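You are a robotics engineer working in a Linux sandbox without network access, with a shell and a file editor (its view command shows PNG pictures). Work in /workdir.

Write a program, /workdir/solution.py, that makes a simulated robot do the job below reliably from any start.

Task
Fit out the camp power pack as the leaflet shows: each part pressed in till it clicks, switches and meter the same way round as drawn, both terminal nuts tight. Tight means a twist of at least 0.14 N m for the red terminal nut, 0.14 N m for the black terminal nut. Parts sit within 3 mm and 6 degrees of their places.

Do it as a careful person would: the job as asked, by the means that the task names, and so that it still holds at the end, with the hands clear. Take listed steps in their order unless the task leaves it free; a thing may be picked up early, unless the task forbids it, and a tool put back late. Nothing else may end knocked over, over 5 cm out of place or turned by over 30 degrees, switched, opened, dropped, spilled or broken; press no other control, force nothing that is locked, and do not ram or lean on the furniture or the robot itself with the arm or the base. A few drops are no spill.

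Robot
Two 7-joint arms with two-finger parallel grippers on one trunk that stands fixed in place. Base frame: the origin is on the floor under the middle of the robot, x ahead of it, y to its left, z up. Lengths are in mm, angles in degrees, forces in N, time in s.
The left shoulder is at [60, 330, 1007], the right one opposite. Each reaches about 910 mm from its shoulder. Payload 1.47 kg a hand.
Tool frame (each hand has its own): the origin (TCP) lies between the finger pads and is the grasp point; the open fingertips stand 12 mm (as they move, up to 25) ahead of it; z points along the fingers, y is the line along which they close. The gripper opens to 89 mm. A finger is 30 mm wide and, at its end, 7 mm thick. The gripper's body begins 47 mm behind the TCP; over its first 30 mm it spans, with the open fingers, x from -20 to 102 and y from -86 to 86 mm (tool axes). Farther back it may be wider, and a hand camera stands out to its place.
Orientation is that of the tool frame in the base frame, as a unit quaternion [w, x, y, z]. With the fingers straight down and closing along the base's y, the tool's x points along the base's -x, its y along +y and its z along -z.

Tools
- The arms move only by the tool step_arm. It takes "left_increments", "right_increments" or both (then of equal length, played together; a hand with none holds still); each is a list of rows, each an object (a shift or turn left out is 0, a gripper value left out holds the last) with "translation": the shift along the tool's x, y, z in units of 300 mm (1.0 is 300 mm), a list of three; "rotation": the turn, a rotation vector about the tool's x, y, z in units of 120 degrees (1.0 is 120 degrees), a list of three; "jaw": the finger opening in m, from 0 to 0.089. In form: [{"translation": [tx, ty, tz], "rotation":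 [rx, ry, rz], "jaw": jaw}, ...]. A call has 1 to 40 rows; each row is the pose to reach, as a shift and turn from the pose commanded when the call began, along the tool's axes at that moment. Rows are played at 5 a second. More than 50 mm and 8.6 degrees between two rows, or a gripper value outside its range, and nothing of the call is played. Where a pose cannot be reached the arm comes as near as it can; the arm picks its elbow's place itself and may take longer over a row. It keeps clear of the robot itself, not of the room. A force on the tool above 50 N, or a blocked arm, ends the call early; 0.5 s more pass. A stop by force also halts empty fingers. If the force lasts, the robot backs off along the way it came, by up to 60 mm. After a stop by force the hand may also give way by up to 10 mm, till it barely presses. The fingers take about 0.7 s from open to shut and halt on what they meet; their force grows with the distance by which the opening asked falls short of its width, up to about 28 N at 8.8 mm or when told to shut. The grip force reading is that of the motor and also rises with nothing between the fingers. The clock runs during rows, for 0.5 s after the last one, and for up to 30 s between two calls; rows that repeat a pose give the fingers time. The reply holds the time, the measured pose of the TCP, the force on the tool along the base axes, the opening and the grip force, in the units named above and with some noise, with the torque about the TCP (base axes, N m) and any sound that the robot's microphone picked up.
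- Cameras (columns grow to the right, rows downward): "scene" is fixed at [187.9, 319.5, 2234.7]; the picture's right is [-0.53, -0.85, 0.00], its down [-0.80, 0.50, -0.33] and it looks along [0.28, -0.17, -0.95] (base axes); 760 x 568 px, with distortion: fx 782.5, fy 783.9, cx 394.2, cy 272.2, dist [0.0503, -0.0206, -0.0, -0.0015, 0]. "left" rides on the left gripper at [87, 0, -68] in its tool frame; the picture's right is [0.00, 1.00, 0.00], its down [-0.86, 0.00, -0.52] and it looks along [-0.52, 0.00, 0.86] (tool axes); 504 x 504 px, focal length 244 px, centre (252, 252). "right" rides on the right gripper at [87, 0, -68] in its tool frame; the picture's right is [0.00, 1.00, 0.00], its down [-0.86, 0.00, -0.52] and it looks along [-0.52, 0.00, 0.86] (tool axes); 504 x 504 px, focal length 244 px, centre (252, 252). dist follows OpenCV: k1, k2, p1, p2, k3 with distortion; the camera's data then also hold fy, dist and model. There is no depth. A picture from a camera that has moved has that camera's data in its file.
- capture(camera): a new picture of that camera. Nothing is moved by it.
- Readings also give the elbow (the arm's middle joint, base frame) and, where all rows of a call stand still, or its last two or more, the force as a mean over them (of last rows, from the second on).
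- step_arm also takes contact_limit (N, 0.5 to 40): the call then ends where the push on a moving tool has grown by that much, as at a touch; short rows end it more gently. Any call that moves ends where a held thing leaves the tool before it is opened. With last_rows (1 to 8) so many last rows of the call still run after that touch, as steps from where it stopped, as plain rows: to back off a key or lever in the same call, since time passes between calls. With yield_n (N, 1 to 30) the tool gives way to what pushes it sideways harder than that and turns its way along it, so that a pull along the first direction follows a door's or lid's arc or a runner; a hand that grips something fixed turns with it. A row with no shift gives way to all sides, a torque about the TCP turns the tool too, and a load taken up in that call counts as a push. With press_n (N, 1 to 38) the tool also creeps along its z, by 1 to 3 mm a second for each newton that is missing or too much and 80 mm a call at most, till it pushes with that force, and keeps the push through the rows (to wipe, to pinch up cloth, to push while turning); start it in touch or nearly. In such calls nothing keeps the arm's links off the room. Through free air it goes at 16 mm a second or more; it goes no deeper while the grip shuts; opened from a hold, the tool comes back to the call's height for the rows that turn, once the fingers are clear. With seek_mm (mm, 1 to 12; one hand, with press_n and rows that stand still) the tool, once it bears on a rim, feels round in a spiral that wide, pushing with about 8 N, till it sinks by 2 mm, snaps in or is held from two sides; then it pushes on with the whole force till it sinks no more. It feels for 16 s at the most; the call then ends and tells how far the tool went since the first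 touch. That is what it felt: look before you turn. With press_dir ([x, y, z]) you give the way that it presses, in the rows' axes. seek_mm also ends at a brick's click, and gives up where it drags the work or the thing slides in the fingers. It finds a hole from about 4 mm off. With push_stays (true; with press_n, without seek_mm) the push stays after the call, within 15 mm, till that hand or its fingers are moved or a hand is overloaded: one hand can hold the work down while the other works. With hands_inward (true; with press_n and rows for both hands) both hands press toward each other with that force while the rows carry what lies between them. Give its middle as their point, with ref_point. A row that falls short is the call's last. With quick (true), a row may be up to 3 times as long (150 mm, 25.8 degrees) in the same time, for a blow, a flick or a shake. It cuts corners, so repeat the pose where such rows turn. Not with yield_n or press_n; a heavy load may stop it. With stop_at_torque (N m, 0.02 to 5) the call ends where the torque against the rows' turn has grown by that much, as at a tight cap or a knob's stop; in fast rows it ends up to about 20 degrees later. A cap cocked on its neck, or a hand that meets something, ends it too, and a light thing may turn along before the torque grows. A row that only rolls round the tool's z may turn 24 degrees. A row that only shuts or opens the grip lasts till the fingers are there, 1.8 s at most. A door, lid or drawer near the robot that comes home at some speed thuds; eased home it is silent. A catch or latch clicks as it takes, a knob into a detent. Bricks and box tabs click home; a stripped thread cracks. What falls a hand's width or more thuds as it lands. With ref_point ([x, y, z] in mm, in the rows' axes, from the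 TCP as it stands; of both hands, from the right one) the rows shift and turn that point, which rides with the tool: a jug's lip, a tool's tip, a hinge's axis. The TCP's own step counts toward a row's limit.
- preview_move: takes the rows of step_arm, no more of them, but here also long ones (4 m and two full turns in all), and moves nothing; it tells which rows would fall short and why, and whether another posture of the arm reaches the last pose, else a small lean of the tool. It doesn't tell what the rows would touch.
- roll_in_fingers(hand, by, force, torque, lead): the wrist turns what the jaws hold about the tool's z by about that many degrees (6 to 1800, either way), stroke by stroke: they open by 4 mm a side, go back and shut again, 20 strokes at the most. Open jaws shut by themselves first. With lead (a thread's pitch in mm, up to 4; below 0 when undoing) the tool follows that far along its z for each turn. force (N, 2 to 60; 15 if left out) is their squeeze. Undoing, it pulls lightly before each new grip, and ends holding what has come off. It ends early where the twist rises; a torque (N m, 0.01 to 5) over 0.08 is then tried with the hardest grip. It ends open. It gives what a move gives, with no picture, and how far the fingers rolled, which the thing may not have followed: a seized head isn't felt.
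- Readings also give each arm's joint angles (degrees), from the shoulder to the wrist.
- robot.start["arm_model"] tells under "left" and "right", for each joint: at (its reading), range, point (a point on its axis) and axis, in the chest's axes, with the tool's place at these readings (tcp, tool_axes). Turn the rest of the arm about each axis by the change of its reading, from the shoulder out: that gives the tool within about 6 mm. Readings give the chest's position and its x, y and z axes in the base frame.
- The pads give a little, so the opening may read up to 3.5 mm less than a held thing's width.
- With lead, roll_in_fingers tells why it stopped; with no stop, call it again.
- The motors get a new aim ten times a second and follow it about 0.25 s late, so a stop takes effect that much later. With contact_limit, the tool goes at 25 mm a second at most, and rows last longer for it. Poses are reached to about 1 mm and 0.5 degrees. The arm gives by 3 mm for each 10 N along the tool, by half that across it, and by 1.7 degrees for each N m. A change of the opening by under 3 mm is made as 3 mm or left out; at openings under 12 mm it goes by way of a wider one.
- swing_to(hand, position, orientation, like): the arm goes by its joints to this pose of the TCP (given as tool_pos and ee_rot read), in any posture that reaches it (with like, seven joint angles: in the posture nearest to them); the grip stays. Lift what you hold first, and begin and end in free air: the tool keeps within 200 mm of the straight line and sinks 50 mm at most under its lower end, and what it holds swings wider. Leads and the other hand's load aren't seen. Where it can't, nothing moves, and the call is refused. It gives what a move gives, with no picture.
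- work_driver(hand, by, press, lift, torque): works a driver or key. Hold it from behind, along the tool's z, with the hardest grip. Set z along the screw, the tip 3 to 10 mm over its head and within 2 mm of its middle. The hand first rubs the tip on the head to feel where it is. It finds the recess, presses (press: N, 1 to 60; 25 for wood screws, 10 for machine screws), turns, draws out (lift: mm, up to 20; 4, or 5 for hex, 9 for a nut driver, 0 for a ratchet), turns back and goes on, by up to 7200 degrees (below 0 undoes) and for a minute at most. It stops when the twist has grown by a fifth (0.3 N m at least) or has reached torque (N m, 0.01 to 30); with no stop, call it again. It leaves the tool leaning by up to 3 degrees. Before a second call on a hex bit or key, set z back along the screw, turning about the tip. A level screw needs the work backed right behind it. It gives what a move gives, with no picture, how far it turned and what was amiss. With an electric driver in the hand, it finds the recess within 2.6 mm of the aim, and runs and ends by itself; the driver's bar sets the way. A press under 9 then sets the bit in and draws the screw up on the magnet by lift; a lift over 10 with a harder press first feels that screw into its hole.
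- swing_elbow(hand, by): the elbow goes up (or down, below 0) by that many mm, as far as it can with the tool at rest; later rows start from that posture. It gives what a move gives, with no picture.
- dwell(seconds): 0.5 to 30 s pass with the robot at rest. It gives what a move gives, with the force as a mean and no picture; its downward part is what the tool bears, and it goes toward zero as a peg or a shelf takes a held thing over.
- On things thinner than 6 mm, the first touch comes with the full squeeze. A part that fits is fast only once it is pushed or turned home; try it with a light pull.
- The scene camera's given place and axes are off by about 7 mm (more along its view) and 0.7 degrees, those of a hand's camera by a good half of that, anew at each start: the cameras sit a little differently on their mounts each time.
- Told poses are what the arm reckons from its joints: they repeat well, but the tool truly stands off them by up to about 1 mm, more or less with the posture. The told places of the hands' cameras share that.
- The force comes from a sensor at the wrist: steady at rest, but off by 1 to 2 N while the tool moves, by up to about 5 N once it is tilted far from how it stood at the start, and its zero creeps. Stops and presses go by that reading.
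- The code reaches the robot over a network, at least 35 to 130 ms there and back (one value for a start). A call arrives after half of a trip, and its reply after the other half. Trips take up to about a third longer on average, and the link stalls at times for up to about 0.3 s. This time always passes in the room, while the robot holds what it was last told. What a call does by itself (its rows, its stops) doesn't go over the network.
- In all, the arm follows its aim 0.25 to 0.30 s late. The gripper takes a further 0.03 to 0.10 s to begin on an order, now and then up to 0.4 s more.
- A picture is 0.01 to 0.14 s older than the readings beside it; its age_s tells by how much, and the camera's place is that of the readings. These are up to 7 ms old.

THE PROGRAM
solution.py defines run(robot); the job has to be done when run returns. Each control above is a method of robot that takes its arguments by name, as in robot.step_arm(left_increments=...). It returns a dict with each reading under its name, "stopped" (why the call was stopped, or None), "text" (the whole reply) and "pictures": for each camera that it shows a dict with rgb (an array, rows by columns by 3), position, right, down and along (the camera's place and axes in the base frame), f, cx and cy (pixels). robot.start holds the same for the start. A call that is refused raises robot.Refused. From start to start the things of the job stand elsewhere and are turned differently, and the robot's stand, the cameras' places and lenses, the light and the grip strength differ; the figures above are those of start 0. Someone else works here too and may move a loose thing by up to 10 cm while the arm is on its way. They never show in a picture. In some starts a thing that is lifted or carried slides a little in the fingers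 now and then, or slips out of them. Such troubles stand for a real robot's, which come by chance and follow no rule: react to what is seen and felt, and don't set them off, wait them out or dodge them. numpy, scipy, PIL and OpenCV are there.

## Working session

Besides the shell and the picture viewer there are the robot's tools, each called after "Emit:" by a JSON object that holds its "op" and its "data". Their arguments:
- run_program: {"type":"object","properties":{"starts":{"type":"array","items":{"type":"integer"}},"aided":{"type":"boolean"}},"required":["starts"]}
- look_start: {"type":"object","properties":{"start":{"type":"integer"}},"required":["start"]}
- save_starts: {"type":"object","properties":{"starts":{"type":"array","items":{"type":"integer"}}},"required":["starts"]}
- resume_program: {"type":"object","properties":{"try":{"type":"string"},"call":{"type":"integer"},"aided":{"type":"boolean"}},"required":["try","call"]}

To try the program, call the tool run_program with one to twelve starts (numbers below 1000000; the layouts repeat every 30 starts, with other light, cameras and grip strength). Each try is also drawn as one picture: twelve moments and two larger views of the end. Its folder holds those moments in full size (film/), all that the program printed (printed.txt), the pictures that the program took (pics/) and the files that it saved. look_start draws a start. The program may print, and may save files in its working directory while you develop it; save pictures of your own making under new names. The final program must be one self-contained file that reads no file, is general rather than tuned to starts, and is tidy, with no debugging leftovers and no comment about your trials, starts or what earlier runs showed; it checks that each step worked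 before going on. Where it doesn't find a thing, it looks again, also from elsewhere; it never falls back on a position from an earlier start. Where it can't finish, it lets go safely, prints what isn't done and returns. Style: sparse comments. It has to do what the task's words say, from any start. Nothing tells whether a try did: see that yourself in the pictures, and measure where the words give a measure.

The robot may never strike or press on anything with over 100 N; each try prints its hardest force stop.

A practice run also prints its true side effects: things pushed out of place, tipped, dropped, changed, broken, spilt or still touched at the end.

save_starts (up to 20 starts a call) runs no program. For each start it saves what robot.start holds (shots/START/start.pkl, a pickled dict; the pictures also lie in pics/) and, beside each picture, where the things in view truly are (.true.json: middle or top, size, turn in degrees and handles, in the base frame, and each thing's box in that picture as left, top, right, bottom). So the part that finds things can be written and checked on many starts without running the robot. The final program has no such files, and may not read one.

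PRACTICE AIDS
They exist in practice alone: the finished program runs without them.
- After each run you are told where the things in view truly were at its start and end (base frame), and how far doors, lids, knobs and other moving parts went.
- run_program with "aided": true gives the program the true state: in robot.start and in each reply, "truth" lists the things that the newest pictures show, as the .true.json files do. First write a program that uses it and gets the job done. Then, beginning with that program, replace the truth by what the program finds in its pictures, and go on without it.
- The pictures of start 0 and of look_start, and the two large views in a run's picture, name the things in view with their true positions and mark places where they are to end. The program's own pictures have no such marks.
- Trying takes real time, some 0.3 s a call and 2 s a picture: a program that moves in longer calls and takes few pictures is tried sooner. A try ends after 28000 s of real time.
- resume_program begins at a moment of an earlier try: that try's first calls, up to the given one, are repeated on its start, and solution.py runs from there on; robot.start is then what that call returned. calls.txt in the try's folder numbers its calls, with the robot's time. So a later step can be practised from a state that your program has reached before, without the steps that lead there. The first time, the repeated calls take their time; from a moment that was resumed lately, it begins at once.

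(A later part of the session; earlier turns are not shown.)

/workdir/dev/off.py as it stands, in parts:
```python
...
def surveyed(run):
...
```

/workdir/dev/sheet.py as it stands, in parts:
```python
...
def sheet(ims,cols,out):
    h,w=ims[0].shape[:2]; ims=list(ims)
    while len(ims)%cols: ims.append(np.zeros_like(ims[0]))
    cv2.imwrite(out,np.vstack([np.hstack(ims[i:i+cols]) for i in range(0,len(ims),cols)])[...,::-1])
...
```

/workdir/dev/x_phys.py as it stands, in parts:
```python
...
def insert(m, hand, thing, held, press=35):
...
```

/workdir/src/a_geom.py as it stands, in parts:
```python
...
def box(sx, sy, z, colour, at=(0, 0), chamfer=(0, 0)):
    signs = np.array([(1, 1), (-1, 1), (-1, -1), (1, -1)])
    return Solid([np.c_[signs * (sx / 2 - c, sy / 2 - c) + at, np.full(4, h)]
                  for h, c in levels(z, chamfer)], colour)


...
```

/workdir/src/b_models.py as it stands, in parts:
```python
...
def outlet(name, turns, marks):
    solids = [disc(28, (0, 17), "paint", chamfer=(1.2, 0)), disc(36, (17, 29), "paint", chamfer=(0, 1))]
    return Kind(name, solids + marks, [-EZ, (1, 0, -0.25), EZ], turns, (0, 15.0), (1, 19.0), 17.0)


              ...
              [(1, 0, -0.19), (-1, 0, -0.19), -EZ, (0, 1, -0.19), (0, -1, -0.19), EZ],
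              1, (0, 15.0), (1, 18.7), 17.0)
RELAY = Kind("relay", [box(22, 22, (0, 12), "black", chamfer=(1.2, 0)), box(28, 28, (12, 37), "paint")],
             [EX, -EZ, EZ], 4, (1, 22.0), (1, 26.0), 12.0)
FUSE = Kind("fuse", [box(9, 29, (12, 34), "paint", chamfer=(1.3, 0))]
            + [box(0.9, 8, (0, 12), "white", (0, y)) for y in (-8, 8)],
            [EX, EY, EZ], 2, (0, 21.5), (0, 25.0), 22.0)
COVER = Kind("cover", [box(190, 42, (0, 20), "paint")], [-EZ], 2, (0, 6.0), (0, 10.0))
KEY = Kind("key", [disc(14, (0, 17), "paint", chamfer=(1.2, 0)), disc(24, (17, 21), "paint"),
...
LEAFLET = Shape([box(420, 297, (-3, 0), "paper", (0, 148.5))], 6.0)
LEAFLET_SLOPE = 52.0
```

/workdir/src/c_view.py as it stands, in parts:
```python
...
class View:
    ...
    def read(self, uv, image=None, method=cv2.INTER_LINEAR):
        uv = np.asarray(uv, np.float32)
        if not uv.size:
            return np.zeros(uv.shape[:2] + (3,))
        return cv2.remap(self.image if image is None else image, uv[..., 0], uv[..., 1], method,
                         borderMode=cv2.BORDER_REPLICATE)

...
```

```bash
cd /workdir; cat src/e_find.py src/f_grasp.py src/g_world.py src/h_move.py
```

```text
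# ---------------------------------------------------------------- finding the pack

def find_pack(views):
    """Matches the pack's face against top views at its height; returns the pose and the match."""
    cell = 4.0
    x, y = np.meshgrid(np.arange(-158, 160, cell / 2) - 1, np.arange(-98, 100, cell / 2) - 1)
    hit = PACK.cast(np.array([0, 0, 1e5]), np.c_[x.ravel(), y.ravel(), np.full(x.size, -1e5)])[1]
    face = np.array([COLOURS[s.colour] for s in PACK.solids], np.float32)[hit].reshape(x.shape + (3,))
    face = cv2.GaussianBlur(cv2.resize(face, None, fx=0.5, fy=0.5, interpolation=cv2.INTER_AREA), (0, 0), 0.8)
    grid = np.stack(np.meshgrid(np.arange(-480, 480, cell), np.arange(-480, 480, cell), 0.0), -1)[:, :, 0]
    best = (-1.0, None)
    for view in views:
        image = cv2.GaussianBlur(view.image, (0, 0), 1.5)
        image[view.hidden] = np.median(image[~view.hidden], 0)
        for yaw in range(-180, 180, 3):
            frame = pose(rot(EZ, yaw), (550, 0, TABLE + PACK_HEIGHT))
            uv = view.project(apply(frame, grid))
            top = np.where(view.inside(uv)[..., None], view.read(uv, image), np.float32(1))
            _, score, _, (col, row) = cv2.minMaxLoc(cv2.matchTemplate(top, face, cv2.TM_CCOEFF_NORMED))
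            if score > best[0] and top[row:row + 50, col:col + 80].std() > 0.03:
                best = (score, frame @ shift(*(grid[row, col] + (158, 98, 0))))
    return best[1], best[0]


def calibrate(views, pack, reaches):
    """Fits the cameras' mounts and the pack's pose to the pack's edges in all views."""
    cameras = list(dict.fromkeys(v.camera for v in views))
    prior = np.concatenate([(30, 30, 1.0, 0.2)] + [(4, 4, 4, 0.008, 0.008, 0.008)] * len(cameras)
                           + [(0.25, 0.25, 0.25)] * len(views))
    x = np.concatenate([(0, 0, pack[2, 3] - TABLE - PACK_HEIGHT, 0)] + [c.offset for c in cameras]
                       + [v.nudge for v in views])
    columns = [np.r_[0:4, 4 + 6 * cameras.index(v.camera) + np.arange(6), 4 + 6 * len(cameras) + 3 * k + np.arange(3)]
               for k, v in enumerate(views)]

    def pack_at(x):
        return pose(rotvec(EZ * x[3]) @ pack[:3, :3], x[:3] + (*pack[:2, 3], TABLE + PACK_HEIGHT))

    def errors(line, x):
        return line.error(pack_at(x), line.view.placed(x[4:10], x[10:13]))

    for reach in reaches:
        lines = [Outline(v, PACK, pack_at(x)).search(reach) for v in views]
        for scale in np.linspace(reach * 0.6, max(0.35, reach * 0.2), 4):
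            H, g = np.diag(prior ** -2), x / prior ** 2
            for line, cols in zip(lines, columns):
                r = errors(line, x[cols])
                J = np.column_stack([(errors(line, x[cols] + d) - r) / 1e-4 for d in np.eye(13) * 1e-4])
                w = line.weight / (1 + (r / scale) ** 2) ** 2 / max(1.0, reach / 2) ** 2
                H[np.ix_(cols, cols)] += J.T @ (J * w[:, None])
                g[cols] += J.T @ (w * r)
            x = x - np.linalg.solve(H, g)
        for view, cols in zip(views, columns):
            view.camera.offset, view.nudge = x[cols[4:10]], x[cols[10:]]
            view.update()
    return pack_at(x)


# ---------------------------------------------------------------- grasps

class Grasp:
    """A tool pose in a part's frame, with the width and the area that the pads hold."""

    def __init__(self, T, width, area, lean):
        self.pose, self.width, self.area, self.lean = T, width, area, lean
        self.cost = 40.0 / area + (lean / 22.0) ** 2


def bite(solid, closing, approach, walls, lean):
    """Places the pads over as much of a solid as the walls (normal, least height) allow."""
    R = np.column_stack([np.cross(closing, approach), closing, approach])
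    centre, half = (solid.lo + solid.hi) / 2, (solid.hi - solid.lo) / 2
    width = 2 * half[0] if solid.round else 2 * float(np.abs(closing) @ half)
    if width > 60:
        return None
    across = np.cross(EZ, closing)
    spans = [half[2], 0.0 if solid.round else min(float(np.abs(across) @ half), 16)]
    a, b = np.meshgrid(*[(np.arange(12) - 5.5) / 6 * s for s in spans])
    face = (np.outer(a, EZ) + np.outer(b, across)) @ R
    inset = 3.0 * solid.round * np.abs(across @ R)
    dx, dz = np.arange(-27, 27.1, 0.5), np.arange(-14, 27, 0.5)
    in_x = np.clip(15.5 - inset[0] - np.abs(face[:, 0] - dx[:, None]), 0, 1)
    in_z = np.clip(19.0 - inset[2] - np.abs(face[:, 2] - dz[:, None] + 18.5), 0, 1)
    area = in_x @ in_z.T / len(face) * 4 * spans[0] * (spans[1] or 8)
    pads = corners((-15, -width / 2 - 12, -37), (15, width / 2 + 12, 0)) @ R.T + centre
    for normal, least in walls:
        along = normal @ R
        area = area * ((pads @ normal).min() + along[0] * dx[:, None] + along[2] * dz >= least)
    i, j = np.unravel_index(np.argmax(area * (1 - 0.002 * np.abs(dx)[:, None] - 0.001 * np.abs(dz))), area.shape)
    if area[i, j] < 36:
        return None
    return Grasp(pose(R, centre + R @ (dx[i], 0, dz[j] - tip(width))), width, area[i, j], lean)


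def symmetries(kind):
    count = kind.turns or 24
    return np.array([pose(rot(EZ, 360 * k / count)) for k in range(count)])


def head_grasps(kind):
    """Grasps from above with which a part can be pressed in; one of each symmetric set."""
    solid = kind.shape.solids[kind.head[0]]
    out = []
    for turn in np.arange(0, 360 / (kind.turns or 24), 15 if solid.round else 90):
        closing = rot(EZ, turn) @ EY
        for lean in (0, 6, -6, 12, -12, 18, -18, 24, -24):
            out.append(bite(solid, closing, rot(closing, lean) @ -EZ, [(EZ, kind.head[1])], lean))
    return [g for g in out if g is not None]


def table_grasps(thing, by_foot):
    """Grasps of a resting part: by its foot, leaving the head free, or anywhere firm."""
    kind, up = thing.kind, thing.pose[2, :3]
    solid = kind.shape.solids[(kind.foot if by_foot else kind.head)[0]]
    walls = [(up, (kind.shape.points @ up).min() + 1.7)] + [(-EZ, -kind.foot[1])] * by_foot
    if not solid.round:
        closings = [EX, EY]
    elif abs(up[2]) > 0.9:
        closings = [rot(EZ, turn) @ EX for turn in range(0, 180, 15)]
    else:
        closings = [unit(np.cross(up, EZ))]
    out = []
    for closing, sign in itertools.product(closings, (1, -1)):
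        if abs(closing @ up) < 0.3:
            down = unit(closing * (closing @ up) - up)
            for lean in (0, 10, -10, 20, -20, 30, -30, 38, -38, 46, -46):
                out.append(bite(solid, sign * closing, rot(closing, lean) @ down, walls, lean))
    return [g for g in out if g is not None]


# ---------------------------------------------------------------- what stands where

class Trouble(Exception):
    """A step did not work out."""


class Thing:
    """A loose thing, or a part that has been fitted."""

    def __init__(self, kind, colour, T):
        self.kind, self.colour, self.pose = kind, colour, T
        self.fitted = False

    def __str__(self):
        return f"{self.colour} {self.kind.name}"

    @property
    def middle(self):
        return apply(self.pose, self.kind.shape.middle)

    def blocks(self):
        return moved(self.kind.shape.blocks, self.pose)


class World:
    """The pack, the leaflet and the things round them, as last seen."""

    def __init__(self, shoulders):
        self.pack = self.leaflet = None
        self.things = []
        self.columns = np.array([block((x - 62, y - 62, TABLE), (x + 62, y + 62, z + 50)) for x, y, z in shoulders])

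    def obstacles(self, skip=None, floor=TABLE):
        if self.pack is None:
            return np.concatenate([[block((-500, -2000, 0), (2000, 2000, 1005))], self.columns])
        out = [[block((-500, -2000, 0), (2000, 2000, floor))], self.columns, moved(PACK.blocks, self.pack)]
        if self.leaflet is None:
            out.append(moved(block((-420, 180, -85), (420, 700, 180))[None], self.pack))
        else:
            out.append(moved(LEAFLET.blocks + np.outer(np.eye(5)[4], (6, 6, 6)), self.leaflet))
        return np.concatenate(out + [t.blocks() for t in self.things if t is not skip])


# ---------------------------------------------------------------- getting about

OVER_ALL = TABLE + 42.0


class Mover(Body):
    """Takes the hands from place to place, clear of everything known."""

    def __init__(self, robot):
        super().__init__(robot)
        self.world = World([self.arms[h].shoulder for h in HANDS])
        self.load = dict.fromkeys(HANDS)

    def room(self, hand, T, q, opening, obstacles, load=None):
        """Clearance of the hand, its load and its arm at poses T with postures q."""
        blocks = hand_blocks(opening) if load is None else np.concatenate([hand_blocks(opening), load])
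        groups = moved(blocks, np.asarray(T).reshape(-1, 4, 4))
        if q is not None:
            groups = np.concatenate([groups, self.arms[hand].links(q)], 1)
        return clearance(groups, obstacles)

    def raised(self, hand, T, q, level):
        """The pose lifted to a height, drawn in where the arm is stretched, and its posture."""
        rise = level - T[2, 3]
        if rise < 2:
            return T, q
        outward = unit((T[:3, 3] - self.arms[hand].shoulder) * (1, 1, 0))
        poses = [shift(*(rise * (EZ - pull * outward))) @ T for pull in (0, 0.25, 0.6, -0.3)]
        postures, strain = self.arms[hand].solve(poses, q)
        best = np.argmin(strain + (0, 0.5, 1, 1))
        return (poses[best], postures[best]) if np.isfinite(strain[best]) else (None, None)

    def route(self, hand, goal, q, skip=None, margin=20.0):
        """Lowest way to a pose: straight up, a swing of the joints, straight down."""
        arm, start, opening = self.arms[hand], self.tool(hand), self.opening(hand)
        beside = self.blocks(other(hand))
        coarse = np.concatenate([self.world.obstacles(skip, OVER_ALL), beside])
        fine = np.concatenate([self.world.obstacles(skip), beside])
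        low, high = sorted((start[2, 3], goal[2, 3]))
        for level in np.r_[np.arange(low, high, 45), high + np.array([0, 30, 60, 100, 150, 210, 280])]:
            up, q_up = self.raised(hand, start, self.joints(hand), level)
            over, q_over = self.raised(hand, goal, q, level)
            if up is None or over is None:
                continue
            path = np.linspace(q_up, q_over, 3 + int(np.abs(q_over - q_up).max() / 3))
            T = arm.forward(path)[0]
            astray = np.linalg.norm(T[:, :3, 3] - np.linspace(up[:3, 3], over[:3, 3], len(T)), axis=1).max()
            if astray > 190 or T[:, 2, 3].min() < min(up[2, 3], over[2, 3]) - 45:
                continue
            if self.room(hand, T, path, opening, coarse, self.load[hand]).min() < margin:
                continue
            legs = [self.room(hand, [blend(a, b, t) for t in np.linspace(0, 1, 9)], None, opening, fine, self.load[hand])
                    for a, b in ((start, up), (goal, over))]
            if all(leg.min() > min(leg[0], 4) - 1 for leg in legs):
                return up, over, q_over
        return None

    def travel(self, hand, goal, q=None, skip=None):
        if q is None:
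            q, strain = (a[0] for a in self.arms[hand].solve(goal))
            if not np.isfinite(strain):
                raise Trouble("out of reach")
        if gap(self.tool(hand), goal) < (1, 1):
            return
        way = self.route(hand, goal, q, skip)
        if way is None:
            self.by_way_of_home(hand, q, skip)
            way = self.route(hand, goal, q, skip)
        if way is None:
            raise Trouble("no free way")
        self.follow(hand, *way)
        if gap(way[1], goal)[0] > 1:
            self.check(hand, self.line(hand, goal), goal)

    def follow(self, hand, up, over, q):
        if gap(self.tool(hand), up)[0] > 1:
            self.check(hand, self.line(hand, up), up)
        try:
            self.check(hand, self.swing(hand, over, q), over)
        except self.robot.Refused:
            raise Trouble("the arm refused the swing") from None

    def by_way_of_home(self, hand, toward, skip):
        """Goes to a roomy posture halfway, for moves that no single swing makes."""
        arm = self.arms[hand]
        middle = (self.joints(hand) + toward) / 2
        for q2, q4 in ((0, 95), (-20, 115), (-15, 85)):
            q = np.array([middle[0], q2, 0, q4, 0, 180 - q2 - q4, middle[6]])
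            way = self.route(hand, arm.forward(q[None])[0][0], q, skip)
            if way is not None:
                return self.follow(hand, *way)

    def check(self, hand, reply, goal):
        distance, turn = gap(self.tool(hand), goal)
        if reply["stopped"] or distance > 6 or turn > 3:
            raise Trouble(f"the {hand} arm stopped short ({reply['stopped']})")

    def park(self, hand):
        arm = self.arms[hand]
        side = np.sign(arm.shoulder[1])
        spot = arm.shoulder * (1, 1, 0) + (190, 280 * side, 1060)
        if np.linalg.norm(self.tool(hand)[:3, 3] - spot) > 20:
            self.travel(hand, pose(tool_axes(56 * side), spot))

    def look(self, hand, target, distance, sides, tilts=(31, 15, 0)):
        """Takes a picture of a spot from the first of these ways that is open."""
        poses = []
        for tilt, side in itertools.product(tilts, sides):
            R = tool_axes(side, tilt)
            poses.append(pose(R, target - R @ (LENS[:3, 3] + distance * LENS[:3, 2])))
        q, strain = self.arms[hand].solve(poses)
        obstacles = np.concatenate([self.world.obstacles(None, OVER_ALL), self.blocks(other(hand))])
        free = self.room(hand, poses, q, self.opening(hand), obstacles, self.load[hand]) > 22
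        for k in np.argsort(strain + 0.25 * np.arange(len(poses)))[:12]:
            if free[k] and np.isfinite(strain[k]):
                try:
                    self.travel(hand, poses[k], q[k])
                except Trouble:
                    continue
                return self.picture(hand)
        return None
```

```bash
cd /workdir; cat dev/off.py dev/log.py dev/x_survey.py dev/build.py dev/pics.py dev/sheet.py dev/tr.sh
```

```text
from build import *; from geo import start, truth; import time, pickle, sys, glob
from sheet import sheet, up
exec(source())
np.set_printoptions(suppress=True,precision=2,linewidth=170)
def load_views(run,body=None):
    n=int(run.split('start')[1]); s=start(n%30)
    class R: start=s
    b=body or Mover(R); vs=[]
    for hand,pic,now in pickle.load(open(f'/workdir/runs/{run}/log.pkl','rb')):
        pic=dict(pic); pic['rgb']=cv2.imdecode(np.frombuffer(pic['rgb'],np.uint8),1); b.now.update(now)
        v=View(pic,b.cameras[hand],b.tool(hand),np.concatenate([b.blocks(hand)[:9],b.blocks(other(hand))])); v.hand=hand; v.now=now; vs.append(v)
    return b,vs
def overlay(v,items,k=2,crop=None):
    im=up(v.rgb,k).copy()
    for shape,T,paint in items:
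        for p in Outline(v,shape,T,paint).uv: cv2.circle(im,tuple(np.round(((p+.5)*k-.5)*16).astype(int)),10,(0,255,255),-1,cv2.LINE_AA,4)
    if crop is not None:
        c=np.clip(v.project(crop[0]).round().astype(int),crop[1],504-crop[1]); h=crop[1]
        im=im[(c[1]-h)*k:(c[1]+h)*k,(c[0]-h)*k:(c[0]+h)*k]
    return im
def lying(kind, xy, yaw, rest=0):
    T = kind.rests[rest]
    h = heading(T[:3, 2]) if abs(T[2, 2]) < 0.9 else 0
    return pose(rot(EZ, yaw - h), (*xy, TABLE)) @ T
def true_things(n):
    out=[]
    for t in truth(n%30):
        w=t['name'].split()
        kind,col={'fuse':(FUSE,w[0]),'module':(SWITCH,w[0]),'relay':(RELAY,'grey'),'meter':(METER,'white'),'outlet':(USB,'blue') if w[0]=='usb' else (LIGHTER,'black')}[w[-1]]
        out.append(Thing(kind,col,lying(kind,t['centre'][:2],t['yaw']+(180 if t['tilt']>45 else 0))))
    return out
def surveyed(run):
    import os
    b,vs=load_views(run); n=int(run.split('start')[1]); f=f'/tmp/cal_{run}.pkl'
    half=len(vs)//2
    if not os.path.exists(f):
        pack=pickle.load(open('/workdir/dev/packs.pkl','rb'))[n%30]; cal=vs[0:4]+vs[half:half+4]
        pack=calibrate([vs[0],vs[half]],pack,(6,4,3)); pack=calibrate(cal,pack,(10,7,5,3,2,1.5))
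        pickle.dump((pack,{h:b.cameras[h].offset for h in HANDS}),open(f,'wb'))
    pack,off=pickle.load(open(f,'rb')); b.world.pack=pack
    for h in HANDS:
        b.cameras[h].offset=off[h]; px=[]
        for v in vs:
            if v.hand==h:
                v.nudge=np.zeros(3); v.update()
                g=np.stack(np.meshgrid(np.arange(-560,560,10.),np.arange(-180,200,10.),-85.),-1).reshape(-1,3)
                uv=v.project(apply(pack,g)); uv=uv[v.inside(uv,4)].round().astype(int); hid=v.hidden|v.mask([apply(pack,PACK.points)],4)
                uv=uv[~hid[uv[:,1],uv[:,0]]]; px.append(v.rgb[uv[:,1],uv[:,0]])
        b.cameras[h].grey=np.median(np.vstack(px),0)
    for v in vs: v.update()
    return b,vs
import pickle, time
LOG = []
T0 = time.time()
_call = Body.call
TRACE = open("trace.txt", "w", buffering=1)
CALLS = [0]
np.set_printoptions(suppress=True, precision=2, linewidth=200)


def note(*a):
    print(*a, file=TRACE)


def _logged(self, name, **arguments):
    try:
        reply = _call(self, name, **arguments)
    except self.robot.Refused as e:
        note("REFUSED", name, e)
        raise
    CALLS[0] += 1
    if name == "capture":
        picture = dict(reply["pictures"][arguments["camera"]])
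        picture["rgb"] = cv2.imencode(".png", picture["rgb"])[1].tobytes()
        LOG.append((arguments["camera"], picture, {k: v for k, v in self.now.items() if k not in ("pictures", "text")}))
        note(f"   {CALLS[0]} picture #{len(LOG) - 1} {arguments['camera']}")
    elif name != "dwell":
        hand = arguments.get("hand") or ("left" if "left_increments" in arguments else "right")
        extra = {k: v for k, v in arguments.items() if not k.endswith("increments") and k not in ("hand", "camera", "position", "orientation", "like", "press_dir")}
        text = [l for l in reply.get("text", "").splitlines() if not l.startswith(("left", "right", "time_s", "chest", "truth", "stop"))]
        rest = {k: v for k, v in reply.items() if not k.startswith(("left_", "right_", "time_s", "chest", "truth", "text", "pictures", "stopped"))}
        note(f"   {CALLS[0]} [{self.now['time_s']:.0f}|{time.time() - T0:.0f}] {'' if name == 'step_arm' else name[:5]} {hand[0]} {extra or ''} p={self.now[hand + '_tool_pos']} f={self.now[hand + '_ft_force']} "
             f"o={self.now[hand + '_opening']}/{self.now[hand + '_gripper_force']} q={np.round(self.joints(hand)).astype(int).tolist()} {'TOUCH' if 'as much as was asked' in (reply['stopped'] or '') else reply['stopped'] or ''} {' | '.join(text)[:500]}")
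    return reply


Body.call = _logged


def save_log():
    pickle.dump(LOG, open("log.pkl", "wb"))
    print("real time", round(time.time() - T0))
def survey(m):
    views = [View(m.robot.start["pictures"][h], m.cameras[h], m.tool(h), np.concatenate([m.blocks(h)[:9], m.blocks(other(h))])) for h in HANDS]
    pack, score = find_pack(views)
    pack = calibrate(views, pack, (6, 4, 3))
    m.world.pack = pack
    for hand in ("right", "left"):
        m.park(other(hand))
        s = -1 if hand == "left" else 1
        arm = m.arms[hand]
        out = heading(pack[:3, 3] - arm.shoulder)
        ahead = heading(pack[:3, 1])
        v = []
        v.append(m.look(hand, apply(pack, (s * 40, 60, 0)), 400, (ahead, out), (31, 40)))
        v.append(m.look(hand, apply(pack, (s * 40, 0, 0)), 230, (out + 90, out + 60, out + 40), (31, 20, 10)))
        v.append(m.look(hand, apply(pack, (s * 40, 30, 0)), 250, (out + 150, out + 180), (0, -10, -20)))
        v.append(m.look(hand, apply(pack, (s * 60, -20, 0)), 170, (out - 90, out - 60, out - 40), (31, 20, 10)))
        for x, y, d in ((70, 150, 350), (60, -190, 300), (280, -130, 300), (300, 110, 300), (510, 90, 300), (520, -130, 300)):
            v.append(m.look(hand, apply(pack, (s * x, y, -85)), d, ahead + np.array([0, 25, -25, 50, -50, 90, -90, 180]), (31, 42, 18, 5)))
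        note(hand, [x is not None for x in v])


def run(robot):
    m = Mover(robot)
    try:
        survey(m)
    finally:
        save_log()
import sys,glob
def source(extra=(),mods=None):
    files=sorted(glob.glob('/workdir/src/*.py'))
    if mods: files=[f for f in files if f.split('/')[-1][0] in mods]
    return ''.join(open(f).read() for f in files)+''.join('\n\n'+open('/workdir/dev/'+e).read() for e in extra)
if __name__=='__main__':
    mods=sys.argv[1] if sys.argv[1]!='all' else None
    s=source(sys.argv[2:],mods); compile(s,'solution.py','exec'); open('/workdir/solution.py','w').write(s); print(len(s.splitlines()),'lines')
import sys,pickle,cv2,numpy as np
from sheet import *
L=load(sys.argv[1]); idx=[int(a) for a in sys.argv[2].split(',')] if ',' in sys.argv[2] or ':' not in sys.argv[2] else list(range(*[int(a) for a in sys.argv[2].split(':')]))
crop=len(sys.argv)>4
ims=[]
for i in idx:
    if i>=len(L): continue
    im=cv2.imdecode(np.frombuffer(L[i][1]['rgb'],np.uint8),1)
    if crop: im=up(im[170:422,126:378],1.5)
    im=np.ascontiguousarray(im[::-1,::-1]); cv2.putText(im,str(i),(4,20),0,.7,(0,255,255),2); ims.append(im)
sheet(ims,int(sys.argv[3]),'/tmp/a.png')
import pickle,cv2,numpy as np,sys
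def sheet(ims,cols,out):
    h,w=ims[0].shape[:2]; ims=list(ims)
    while len(ims)%cols: ims.append(np.zeros_like(ims[0]))
    cv2.imwrite(out,np.vstack([np.hstack(ims[i:i+cols]) for i in range(0,len(ims),cols)])[...,::-1])
def up(im,k): return cv2.resize(np.ascontiguousarray(im),None,fx=k,fy=k,interpolation=cv2.INTER_CUBIC)
def load(run): return pickle.load(open(f'/workdir/runs/{run}/log.pkl','rb'))
#!/bin/bash
# compact trace: tr.sh RUN FROM TO
sed -n "${2:-1},${3:-\$}p" /workdir/runs/$1/trace.txt | sed -E "s/ \{[\"'](left|right|stops|fingers).*$//; s/(left|right) joints allow[^]]*\]//; s/\| stops so far[^|]*//; s/stops so far[^|]*//; s/, 'press_dir'[^]]*\]//; s/ q=\[[^]]*\]//; s/\(.* hand\): the force on the tool changed.*got/TOUCH/; s/'//g; s/step_ //; s/^ +//" | cut -c1-170
```

```bash
cd /workdir; cat dev/x_phys.py dev/x_e3.py dev/x_e4.py
```

```text
def lying(kind, xy, yaw, rest=0):
    T = kind.rests[rest]
    h = heading(T[:3, 2]) if abs(T[2, 2]) < 0.9 else 0
    return pose(rot(EZ, yaw - h), (*xy, TABLE)) @ T


def setup(robot):
    m = Mover(robot)
    m.cameras["left"].offset = np.array([-3.3138, -.051, 6.4029, .0052, .0027, -.0066])
    m.cameras["right"].offset = np.array([-.8258, -3.7159, 4.7645, -.0021, -.0032, -.0009])
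    for c in m.cameras.values():
        c.grey = np.array([144, 143, 142.])
    w = m.world
    w.pack = pose(rot(EZ, -89.94), (404.6, -50, 825))
    P = dict(nut=Thing(NUT, "black", lying(NUT, (240, -443), 0)), lighter=Thing(LIGHTER, "black", lying(LIGHTER, (283, -355), 0)),
             usb=Thing(USB, "blue", lying(USB, (582, -478), 68)),
             fuse=Thing(FUSE, "red", lying(FUSE, (391, 191), 78)), switch=Thing(SWITCH, "green", lying(SWITCH, (366, 443), 163)),
             relay=Thing(RELAY, "grey", lying(RELAY, (401, -317), 176)), key=Thing(KEY, "red", lying(KEY, (511, -553.6), -29.3)),
             cover=Thing(COVER, "clear", lying(COVER, (463.6, 235.1), -83.8)), rack=Thing(RACK, "wood", lying(RACK, (299, 275), 90)),
             block=Thing(BLOCK, "wood", lying(BLOCK, (470, -445), 0)))
    w.things = list(P.values())
    w.leaflet = pose(rot(EZ, -90) @ rot(EX, 52), (680, -50, 740))
    return m, P


def score(m, hand, poses, opening, skip, load=None):
    q, strain = m.arms[hand].solve(poses)
    room = m.room(hand, poses, q, opening, m.world.obstacles(skip), load)
    return q, np.where(room > 0.5, strain, np.inf)


def pick(m, hand, thing, grasps, syms):
    m.park(other(hand))
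    opts = [(g, s) for g in grasps for s in syms]
    poses = np.array([thing.pose @ s @ g.pose for g, s in opts])
    q, cost = score(m, hand, poses, grasps[0].width + 14, thing)
    k = np.argmin(cost + [g.cost for g, s in opts])
    g, s = opts[k]
    thing.pose = thing.pose @ s
    note("PICK", thing, g.lean, g.area, cost[k], q[k])
    m.jaws(hand, 88)
    m.travel(hand, poses[k] @ shift(0, 0, -70))
    v = m.picture(hand)
    T = refine(lambda T: [Outline(v, thing.kind.shape, T, thing.colour)], thing.kind.shape, thing.pose, (3, 3, .1, .1, .1, 4), (10, 7, 4, 3, 2, 1.5))
    note("refined", gap(T, thing.pose), Outline(v, thing.kind.shape, T, thing.colour).support())
    thing.pose = T
    goal = T @ g.pose
    m.line(hand, goal @ shift(0, 0, -25), jaw=g.width + 14, hold=2)
    m.line(hand, goal @ shift(0, 0, -5), speed=100)
    m.line(hand, goal, contact_limit=6)
    m.jaws(hand, g.width - 12)
    held = inv(m.tool(hand)) @ thing.pose
    m.line(hand, m.tool(hand) @ shift(0, 0, -60), speed=120)
    m.load[hand] = moved(thing.kind.shape.blocks, held)
    return g, inhand(m, hand, thing, held)


def inhand(m, hand, thing, held, v=None):
    v = v or m.picture(hand)
    T0 = v.tool @ held
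    T = refine(lambda T: [Outline(v, thing.kind.shape, T, thing.colour)], thing.kind.shape, T0, (1.5, .15, 1.5, .3, 3, .3), (5, 4, 3, 2, 1.5), v.tool[:3, :3])
    d = inv(v.tool) @ T
    note("in hand", apply(d, thing.kind.shape.middle) - apply(held, thing.kind.shape.middle), turn_of(d[:3, :3] @ held[:3, :3].T), Outline(v, thing.kind.shape, T, thing.colour).support())
    return d


def place_of(m, kind, colour):
    x, y = [s[2:] for s in STEPS if s[0] is kind and s[1] == colour][-1]
    return m.world.pack @ shift(x, y, 0)


def insert(m, hand, thing, held, press=35):
    kind = thing.kind
    m.park(other(hand))
    place = place_of(m, kind, thing.colour)
    top = 17 if kind is NUT else 5 if kind is COVER else 0
    poses = np.array([place @ shift(z=top + 10) @ s @ inv(held) for s in symmetries(kind)])
    q, cost = m.arms[hand].solve(poses)
    k = np.argmin(cost)
    note("INSERT", thing, cost[k], q[k])
    m.travel(hand, poses[k], skip=thing)
    v = m.picture(hand)
    hid = v.hidden | v.mask([apply(v.tool @ held, s.points) for s in kind.shape.solids], 3)
    pack = refine(lambda T: [Outline(v, PACK, T, hidden=hid)], PACK, m.world.pack, (2, 2, .5, .05, .05, .3), (4, 3, 2, 1.5))
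    note("pack", pack[:3, 3] - m.world.pack[:3, 3], heading(pack[:3, 0]))
    held = inhand(m, hand, thing, held, v)
    place = pack @ inv(m.world.pack) @ place @ symmetries(kind)[k]
    depth = lambda: round(float(apply(inv(place) @ m.tool(hand) @ held, (0, 0, 0))[2]), 2)
    m.line(hand, place @ shift(z=top + 3) @ inv(held), speed=50)
    note("off", (inv(place) @ m.tool(hand) @ held)[:3, 3])
    m.line(hand, place @ shift(z=-30) @ inv(held), speed=12, contact_limit=5)
    note("depth", depth())
    if kind is NUT:
        for i in range(3):
            r = m.call("roll_in_fingers", hand=hand, by=1800, force=20, torque=0.22, lead=1.25)
            note("depth", depth(), m.now[hand + "_wrist_torque"])
            if r["stopped"]:
                break
    else:
        for n in (10, 15, 20, 25, 30, 36):
            down = (m.tool(hand)[:3, :3].T @ -EZ).tolist()
            r = m.call("step_arm", **{hand + "_increments": [{}] * 6}, press_n=n, press_dir=down)
            note("depth", n, depth())
        m.picture(hand)
        m.jaws(hand, m.opening(hand) + 12)
    m.load[hand] = None
    m.line(hand, shift(z=50) @ m.tool(hand))
    m.picture(hand)
    thing.pose = place @ shift(z=-kind.sink)


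def hand_over(m, giver, thing, held):
    taker = other(giver)
    kind = thing.kind
    G1 = inv(held)
    w1 = m.opening(giver)
    best = None
    for g in head_grasps(kind):
        if g.lean:
            continue
        for s in symmetries(kind):
            G2 = s @ g.pose
            apart = clearance(moved(hand_blocks(g.width + 14), np.array([G2, G2 @ shift(0, 0, -40)])), moved(hand_blocks(w1 + 4), G1)).min()
            note("apart", g.width, G2[:3, 0], apart)
            if apart < 1.5:
                continue
            G = {giver: G1, taker: G2}
            a, b = G["left"][:3, 2], G["right"][:3, 2]
            local = np.column_stack([unit(b - a), unit(-a - b), np.cross(unit(b - a), unit(-a - b))])
            X = np.array([pose(rot(EZ, yaw) @ rot(EY, roll) @ np.column_stack([EY, EZ, EX]) @ local.T, (400, -50, 960))
                          for yaw in (0, 20, -20) for roll in (0, -20, 20)])
            res = {h: m.arms[h].solve(X @ G[h]) for h in HANDS}
            cost = res["left"][1] + res["right"][1] + g.cost
            k = np.argmin(cost)
            if best is None or cost[k] < best[0]:
                best = (cost[k], X[k], g, G2, {h: res[h][0][k] for h in HANDS})
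    note("HANDOVER", best and (best[0], best[2].width, best[4]))
    _, X, g, G2, q = best
    m.travel(giver, X @ G1, q[giver], skip=thing)
    m.jaws(taker, 88)
    m.travel(taker, X @ G2 @ shift(0, 0, -75), skip=thing)
    held = inhand(m, giver, thing, held)
    v = m.picture(taker)
    X = m.tool(giver) @ held
    hid = v.mask(block_corners(v.robot[:9]), 2) | v.mask(block_corners(v.robot[9:13]), 1)
    T = refine(lambda T: [Outline(v, kind.shape, T, thing.colour, hidden=hid)], kind.shape, X, (1.5, 1.5, 1.5, 1, 1, 1), (4, 3, 2, 1.5))
    note("seen by the taker", T[:3, 3] - X[:3, 3], gap(T, X))
    goal = X @ G2
    m.line(taker, goal @ shift(0, 0, -25), jaw=g.width + 14, hold=2)
    m.line(taker, goal, contact_limit=5)
    note("short by", (inv(goal) @ m.tool(taker))[:3, 3], gap(goal, m.tool(taker)), "giver", (m.tool(giver) @ held)[:3, 3] - X[:3, 3])
    m.picture(taker)
    m.jaws(taker, max(0, g.width - 12))
    note("forces", m.force("left"), m.force("right"))
    new = inv(m.tool(taker)) @ m.tool(giver) @ held
    m.jaws(giver, w1 + 16)
    m.load[giver] = None
    m.load[taker] = moved(kind.shape.blocks, new)
    m.line(giver, m.tool(giver) @ shift(0, 0, -70))
    return inhand(m, taker, thing, new)


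def run(robot):
    m, P = setup(robot)
    try:
        for name, hand in PLAN:
            t = P[name]
            if t.pose[2, 2] > 0.9:
                g, held = pick(m, hand, t, [g for g in head_grasps(t.kind) if abs(g.lean) < 20] if name != "nut" else table_grasps(t, False), symmetries(t.kind) if name != "nut" else [np.eye(4)])
                insert(m, hand, t, held)
            else:
                g, held = pick(m, hand, t, table_grasps(t, True), [np.eye(4)])
                held = hand_over(m, hand, t, held)
                insert(m, other(hand), t, held)
    finally:
        save_log()


PLAN = [("usb", "right"), ("fuse", "left"), ("switch", "left"), ("relay", "right"), ("key", "right"), ("cover", "left"), ("nut", "right")]
STIFF = np.array([1500, 1500, 1000, 1000, 1000, 800, 800.])


def raw(m, hand, d, turn=(0, 0, 0), n=1, hold=0, **kw):
    R = m.tool(hand)[:3, :3]
    t, w = R.T @ np.array(d, float) / 300, R.T @ np.array(turn, float) / 120
    rows = [dict(translation=(t * k / n).tolist(), rotation=(w * k / n).tolist()) for k in range(1, n + 1)]
    return m.call("step_arm", **{hand + "_increments": rows + rows[-1:] * hold}, **kw)


def give(m, hand):
    T, P, A = (a[0] for a in m.arms[hand].forward(m.joints(hand)[None]))
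    J = np.c_[np.cross(A, T[:3, 3] - P) / 1000, A]
    C = J.T @ (J[:, :3] / STIFF[:, None])
    return np.vstack([C[:3] * 1000 + T[:3, :3] @ np.diag([.15, .15, .3]) @ T[:3, :3].T, np.degrees(C[3:])])


def bear(m, hand, F, zero):
    d = give(m, hand) @ (m.force(hand) - zero - F)
    r = raw(m, hand, d[:3], d[3:], n=2, hold=1)
    note("        F", F, "torque", m.now[hand + "_wrist_torque"], "tilt", turn_of(m.tool(hand)[:3, :3] @ R0[0].T))
    return "heard" in r["text"]


R0 = [None]


def run(robot):
    m = Body(robot)
    t = robot.start["time_s"]
    h = "right" if t < 150 else "left"
    R0[0] = m.tool(h)[:3, :3]
    try:
        if 290 < t < 300:
            raw(m, h, (0, 0, 5))
        zero = m.force(h)
        raw(m, h, (0, 0, -30), n=8, contact_limit=4)
        done = False
        for F in (5, 5, 8, 8, 8, 12, 12, 16, 16, 20, 20, 24, 24, 28, 28):
            z = m.tool(h)[2, 3]
            done = bear(m, h, F * EZ, zero)
            if done:
                break
            if m.force(h)[2] - zero[2] < 0.4 * F:
                bear(m, h, 0 * EZ, zero)
                raw(m, h, (0, 0, -20), n=8, contact_limit=4)
        bear(m, h, 0 * EZ, zero)
        m.picture(h)
        m.jaws(h, m.opening(h) + 12)
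        raw(m, h, (0, 0, 30))
        m.picture(h)
        if not done:
            m.jaws(h, 0)
            raw(m, h, (0, 0, -40), n=8, contact_limit=4)
            for F in (10, 15, 20, 25, 30, 35, 40):
                if bear(m, h, F * EZ, zero):
                    break
            bear(m, h, 0 * EZ, zero)
            raw(m, h, (0, 0, 30))
            m.jaws(h, 60)
            m.picture(h)
    finally:
        save_log()
def run(robot):
    m, P = setup(robot)
    h = "right"
    try:
        t = Thing(NUT, "red", lying(NUT, (498, -267), 0))
        m.world.things.append(t)
        g, held = pick(m, h, t, [g for g in table_grasps(t, False) if g.lean == 0], [np.eye(4)])
        place = place_of(m, NUT, "red")
        poses = np.array([place @ shift(z=27) @ s @ inv(held) for s in symmetries(NUT)])
        q, cost = m.arms[h].solve(poses)
        k = np.argmin(cost + np.abs(q[:, 6] + 60) / 100)
        m.travel(h, poses[k], skip=t)
        v = m.picture(h)
        place = place @ symmetries(NUT)[k] @ shift(0, 0, 0)
        place[:3, 3] += (0.6, 0, 0.4)
        depth = lambda: (inv(place) @ m.tool(h) @ held)[:3, 3]
        m.line(h, place @ shift(z=21) @ inv(held), speed=50)
        zero = m.force(h)
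        R0[0] = m.tool(h)[:3, :3]
        raw(m, h, (0, 0, -15), n=4, contact_limit=3)
        note("depth", depth())
        for F in (4, 4):
            bear(m, h, F * EZ, zero)
        note("depth", depth())
        for stroke in range(22):
            for part in range(2):
                r = raw(m, h, (0, 0, 0), (0, 0, -90), n=9, stop_at_torque=0.12)
                note("depth", stroke, depth(), m.now[h + "_wrist_torque"], heading(m.tool(h)[:3, 0]))
                if r["stopped"]:
                    break
            if r["stopped"]:
                break
            bear(m, h, 0 * EZ, zero)
            m.jaws(h, 38)
            if stroke in (0, 5):
                m.picture(h)
            raw(m, h, (0, 0, 0), (0, 0, 180), n=9)
            m.jaws(h, 15)
            bear(m, h, 3 * EZ, zero)
        m.picture(h)
        for k in range(10):
            raw(m, h, (0, 0, 0), (0, 0, -3), n=1, hold=2)
            note("depth", depth(), m.now[h + "_wrist_torque"], heading(m.tool(h)[:3, 0]))
        m.jaws(h, 45)
        raw(m, h, (0, 0, 30))
        m.picture(h)
    finally:
        save_log()
```

View /workdir/start0/pics/000_scene.png

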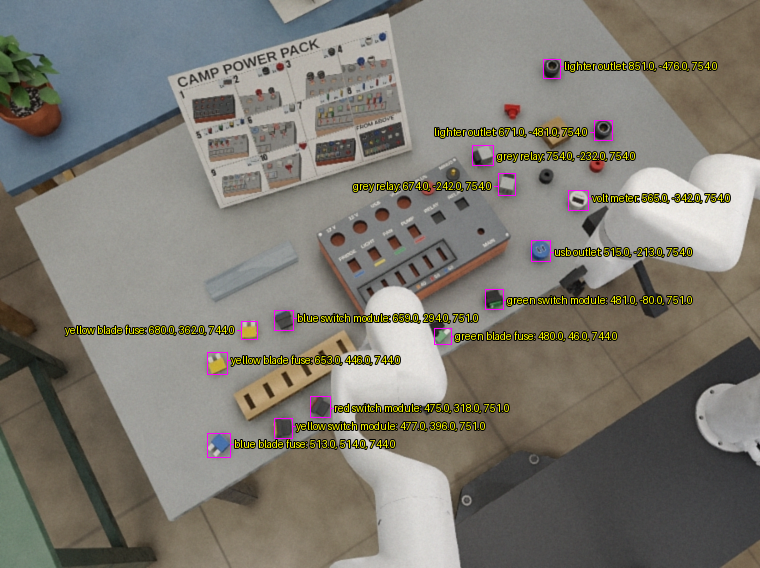

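```bash
cd /workdir/dev; python pics.py 018_start3 0,4,5,6,7,8,9,14,15,16,17,18 4; cat geo.py; ls ../shots | head -40; ls ../shots/3/ ../shots/3/pics; cat ../shots/3/pics/000_scene.true.json | head -c 1500
```

```text
import numpy as np, cv2, pickle, json
def ray(cam,uv):
    uv=np.atleast_2d(np.asarray(uv,float))
    K=np.array([[cam['f'],0,cam['cx']],[0,cam.get('fy',cam['f']),cam['cy']],[0,0,1.]])
    d=np.asarray(cam.get('dist',np.zeros(5)),float)
    n=cv2.undistortPoints(uv.reshape(-1,1,2),K,d).reshape(-1,2)
    return n[:,:1]*np.array(cam['right'])+n[:,1:]*np.array(cam['down'])+np.array(cam['along'])
def onz(cam,uv,z):
    r=ray(cam,uv); p=np.array(cam['position'])
    return p+r*((z-p[2])/r[:,2])[:,None]
def start(s): return pickle.load(open(f'/workdir/shots/{s}/start.pkl','rb'))
def truth(s):
    seen={}
    for c in ('scene','left','right'):
        for t in json.load(open(f'/workdir/shots/{s}/pics/000_{c}.true.json'))['things']:
            seen[(t['name'],tuple(t['centre']))]=t
    return list(seen.values())
0
1
10
11
12
13
14
15
16
17
18
19
2
20
21
22
23
24
25
26
27
28
29
3
4
5
6
7
8
9
../shots/3/:
pics
start.pkl

../shots/3/pics:
000_left.json
000_left.png
000_left.true.json
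000_right.json
000_right.png
000_right.true.json
000_scene.json
000_scene.png
000_scene.true.json
{"time_s": 0.0, "things": [{"name": "yellow blade fuse", "centre": [626.0, 475.0, 744.0], "size": [9.0, 29.0, 34.0], "yaw": -69.0, "tilt": 90, "foot_top_z": [740.0, 749.0], "box": [187, 151, 206, 166]}, {"name": "yellow blade fuse", "centre": [496.0, 547.0, 744.0], "size": [9.0, 29.0, 34.0], "yaw": 70.0, "tilt": 90, "foot_top_z": [740.0, 749.0], "box": [125, 190, 147, 211]}, {"name": "green blade fuse", "centre": [581.0, 291.0, 744.0], "size": [9.0, 29.0, 34.0], "yaw": 57.0, "tilt": 90, "foot_top_z": [740.0, 749.0], "box": [258, 202, 278, 223]}, {"name": "orange blade fuse", "centre": [665.0, 354.0, 744.0], "size": [9.0, 29.0, 34.0], "yaw": -177.0, "tilt": 90, "foot_top_z": [740.0, 749.0], "box": [249, 154, 268, 174]}, {"name": "red blade fuse", "centre": [653.0, 221.0, 744.0], "size": [9.0, 29.0, 34.0], "yaw": -178.0, "tilt": 90, "foot_top_z": [740.0, 749.0], "box": [305, 183, 323, 203]}, {"name": "blue blade fuse", "centre": [378.0, 330.0, 744.0], "size": [9.0, 29.0, 34.0], "yaw": 180.0, "tilt": 90, "foot_top_z": [740.0, 749.0]}, {"name": "blue switch module", "centre": [385.0, 105.0, 751.0], "size": [24.0, 32.0, 30.0], "yaw": 62.0, "tilt": 79, "foot_top_z": [737.0, 766.0], "box": [298, 324, 320, 345]}, {"name": "yellow switch module", "centre": [543.0, 210.0, 751.0], "size": [24.0, 32.0, 30.0], "yaw": 154.0, "tilt": 79, "foot_top_z": [737.0, 766.0], "box": [284, 232, 306, 252]}, {"name": "green switch module", "centre": [737.0, 376.0, 751.0], "size": [24.0, 32.0, 30.0], "y
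```

View /tmp/a.png

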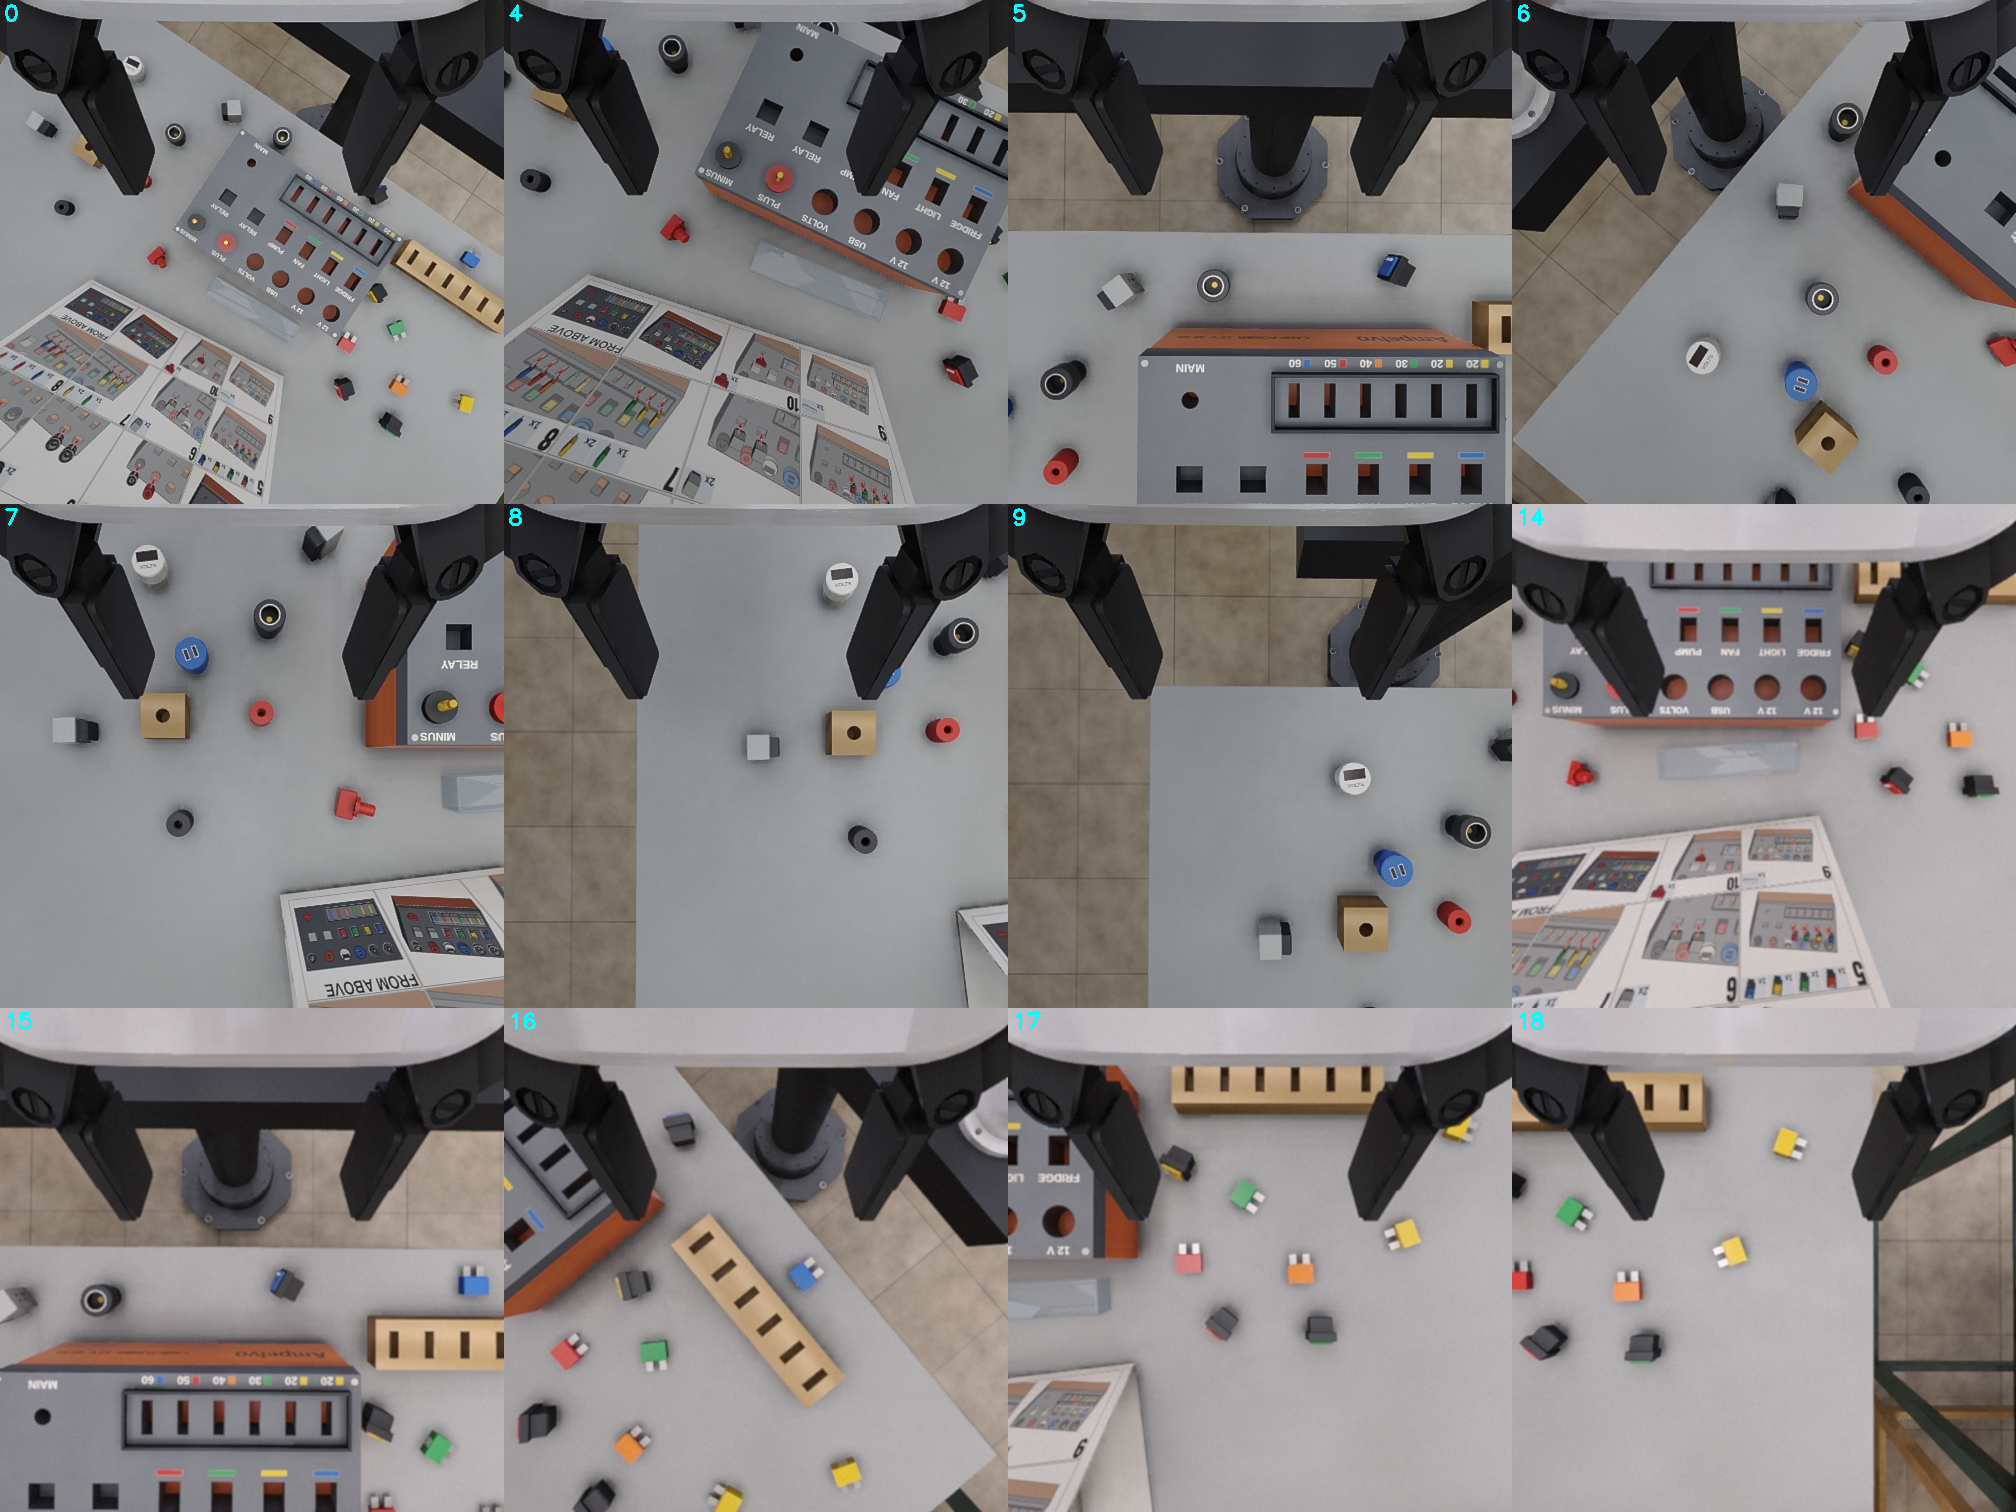

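```bash
cd /workdir; python - <<'E'
import re
p='src/b_models.py'; s=open(p).read()
s=s.replace('(0, 15.0), (1, 19.0), 17.0)','(0, 15.0), (1, 19.0), 16.5)')
s=s.replace('1, (0, 15.0), (1, 18.7), 17.0)','1, (0, 15.0), (1, 18.7), 16.0)')
s=s.replace('(1, 22.0), (1, 26.0), 12.0)','(1, 22.0), (1, 26.0), 11.6)')
s=s.replace('(0, 21.5), (0, 25.0), 22.0)','(0, 21.5), (0, 25.0), 18.0)')
s=s.replace('box(190, 42, (0, 20), "paint")','box(190, 42, (0, 24), "paint")')
s=s.replace('LEAFLET_SLOPE = 52.0','LEAFLET_SLOPE = 60.0')
open(p,'w').write(s)
E
cd dev; cat > /tmp/t1.py <<'E'
import sys; sys.path.insert(0,'/workdir/dev')
from off import *
ims=[]
for run,idx in (('018_start3',(4,14,17)),('018_start7',(4,7,14))):
    b,vs=surveyed(run)
    for i in idx:
        im=vs[i].image; v=im.mean(2); c=cv2.GaussianBlur((im[...,2]-im[...,0])/np.maximum(v,.2),(0,0),1.5)
        a=np.clip((v-.7)/.6*255,0,255).astype(np.uint8); c=np.clip((c+.1)/.25*255,0,255).astype(np.uint8)
        ims+= [cv2.resize(cv2.applyColorMap(x,cv2.COLORMAP_TURBO)[::-1,::-1,::-1].copy(),(400,400),interpolation=cv2.INTER_AREA) for x in (a,c)]
sheet(ims,4,'/tmp/a.png')
E
python /tmp/t1.py
```

```text
(no output)
```

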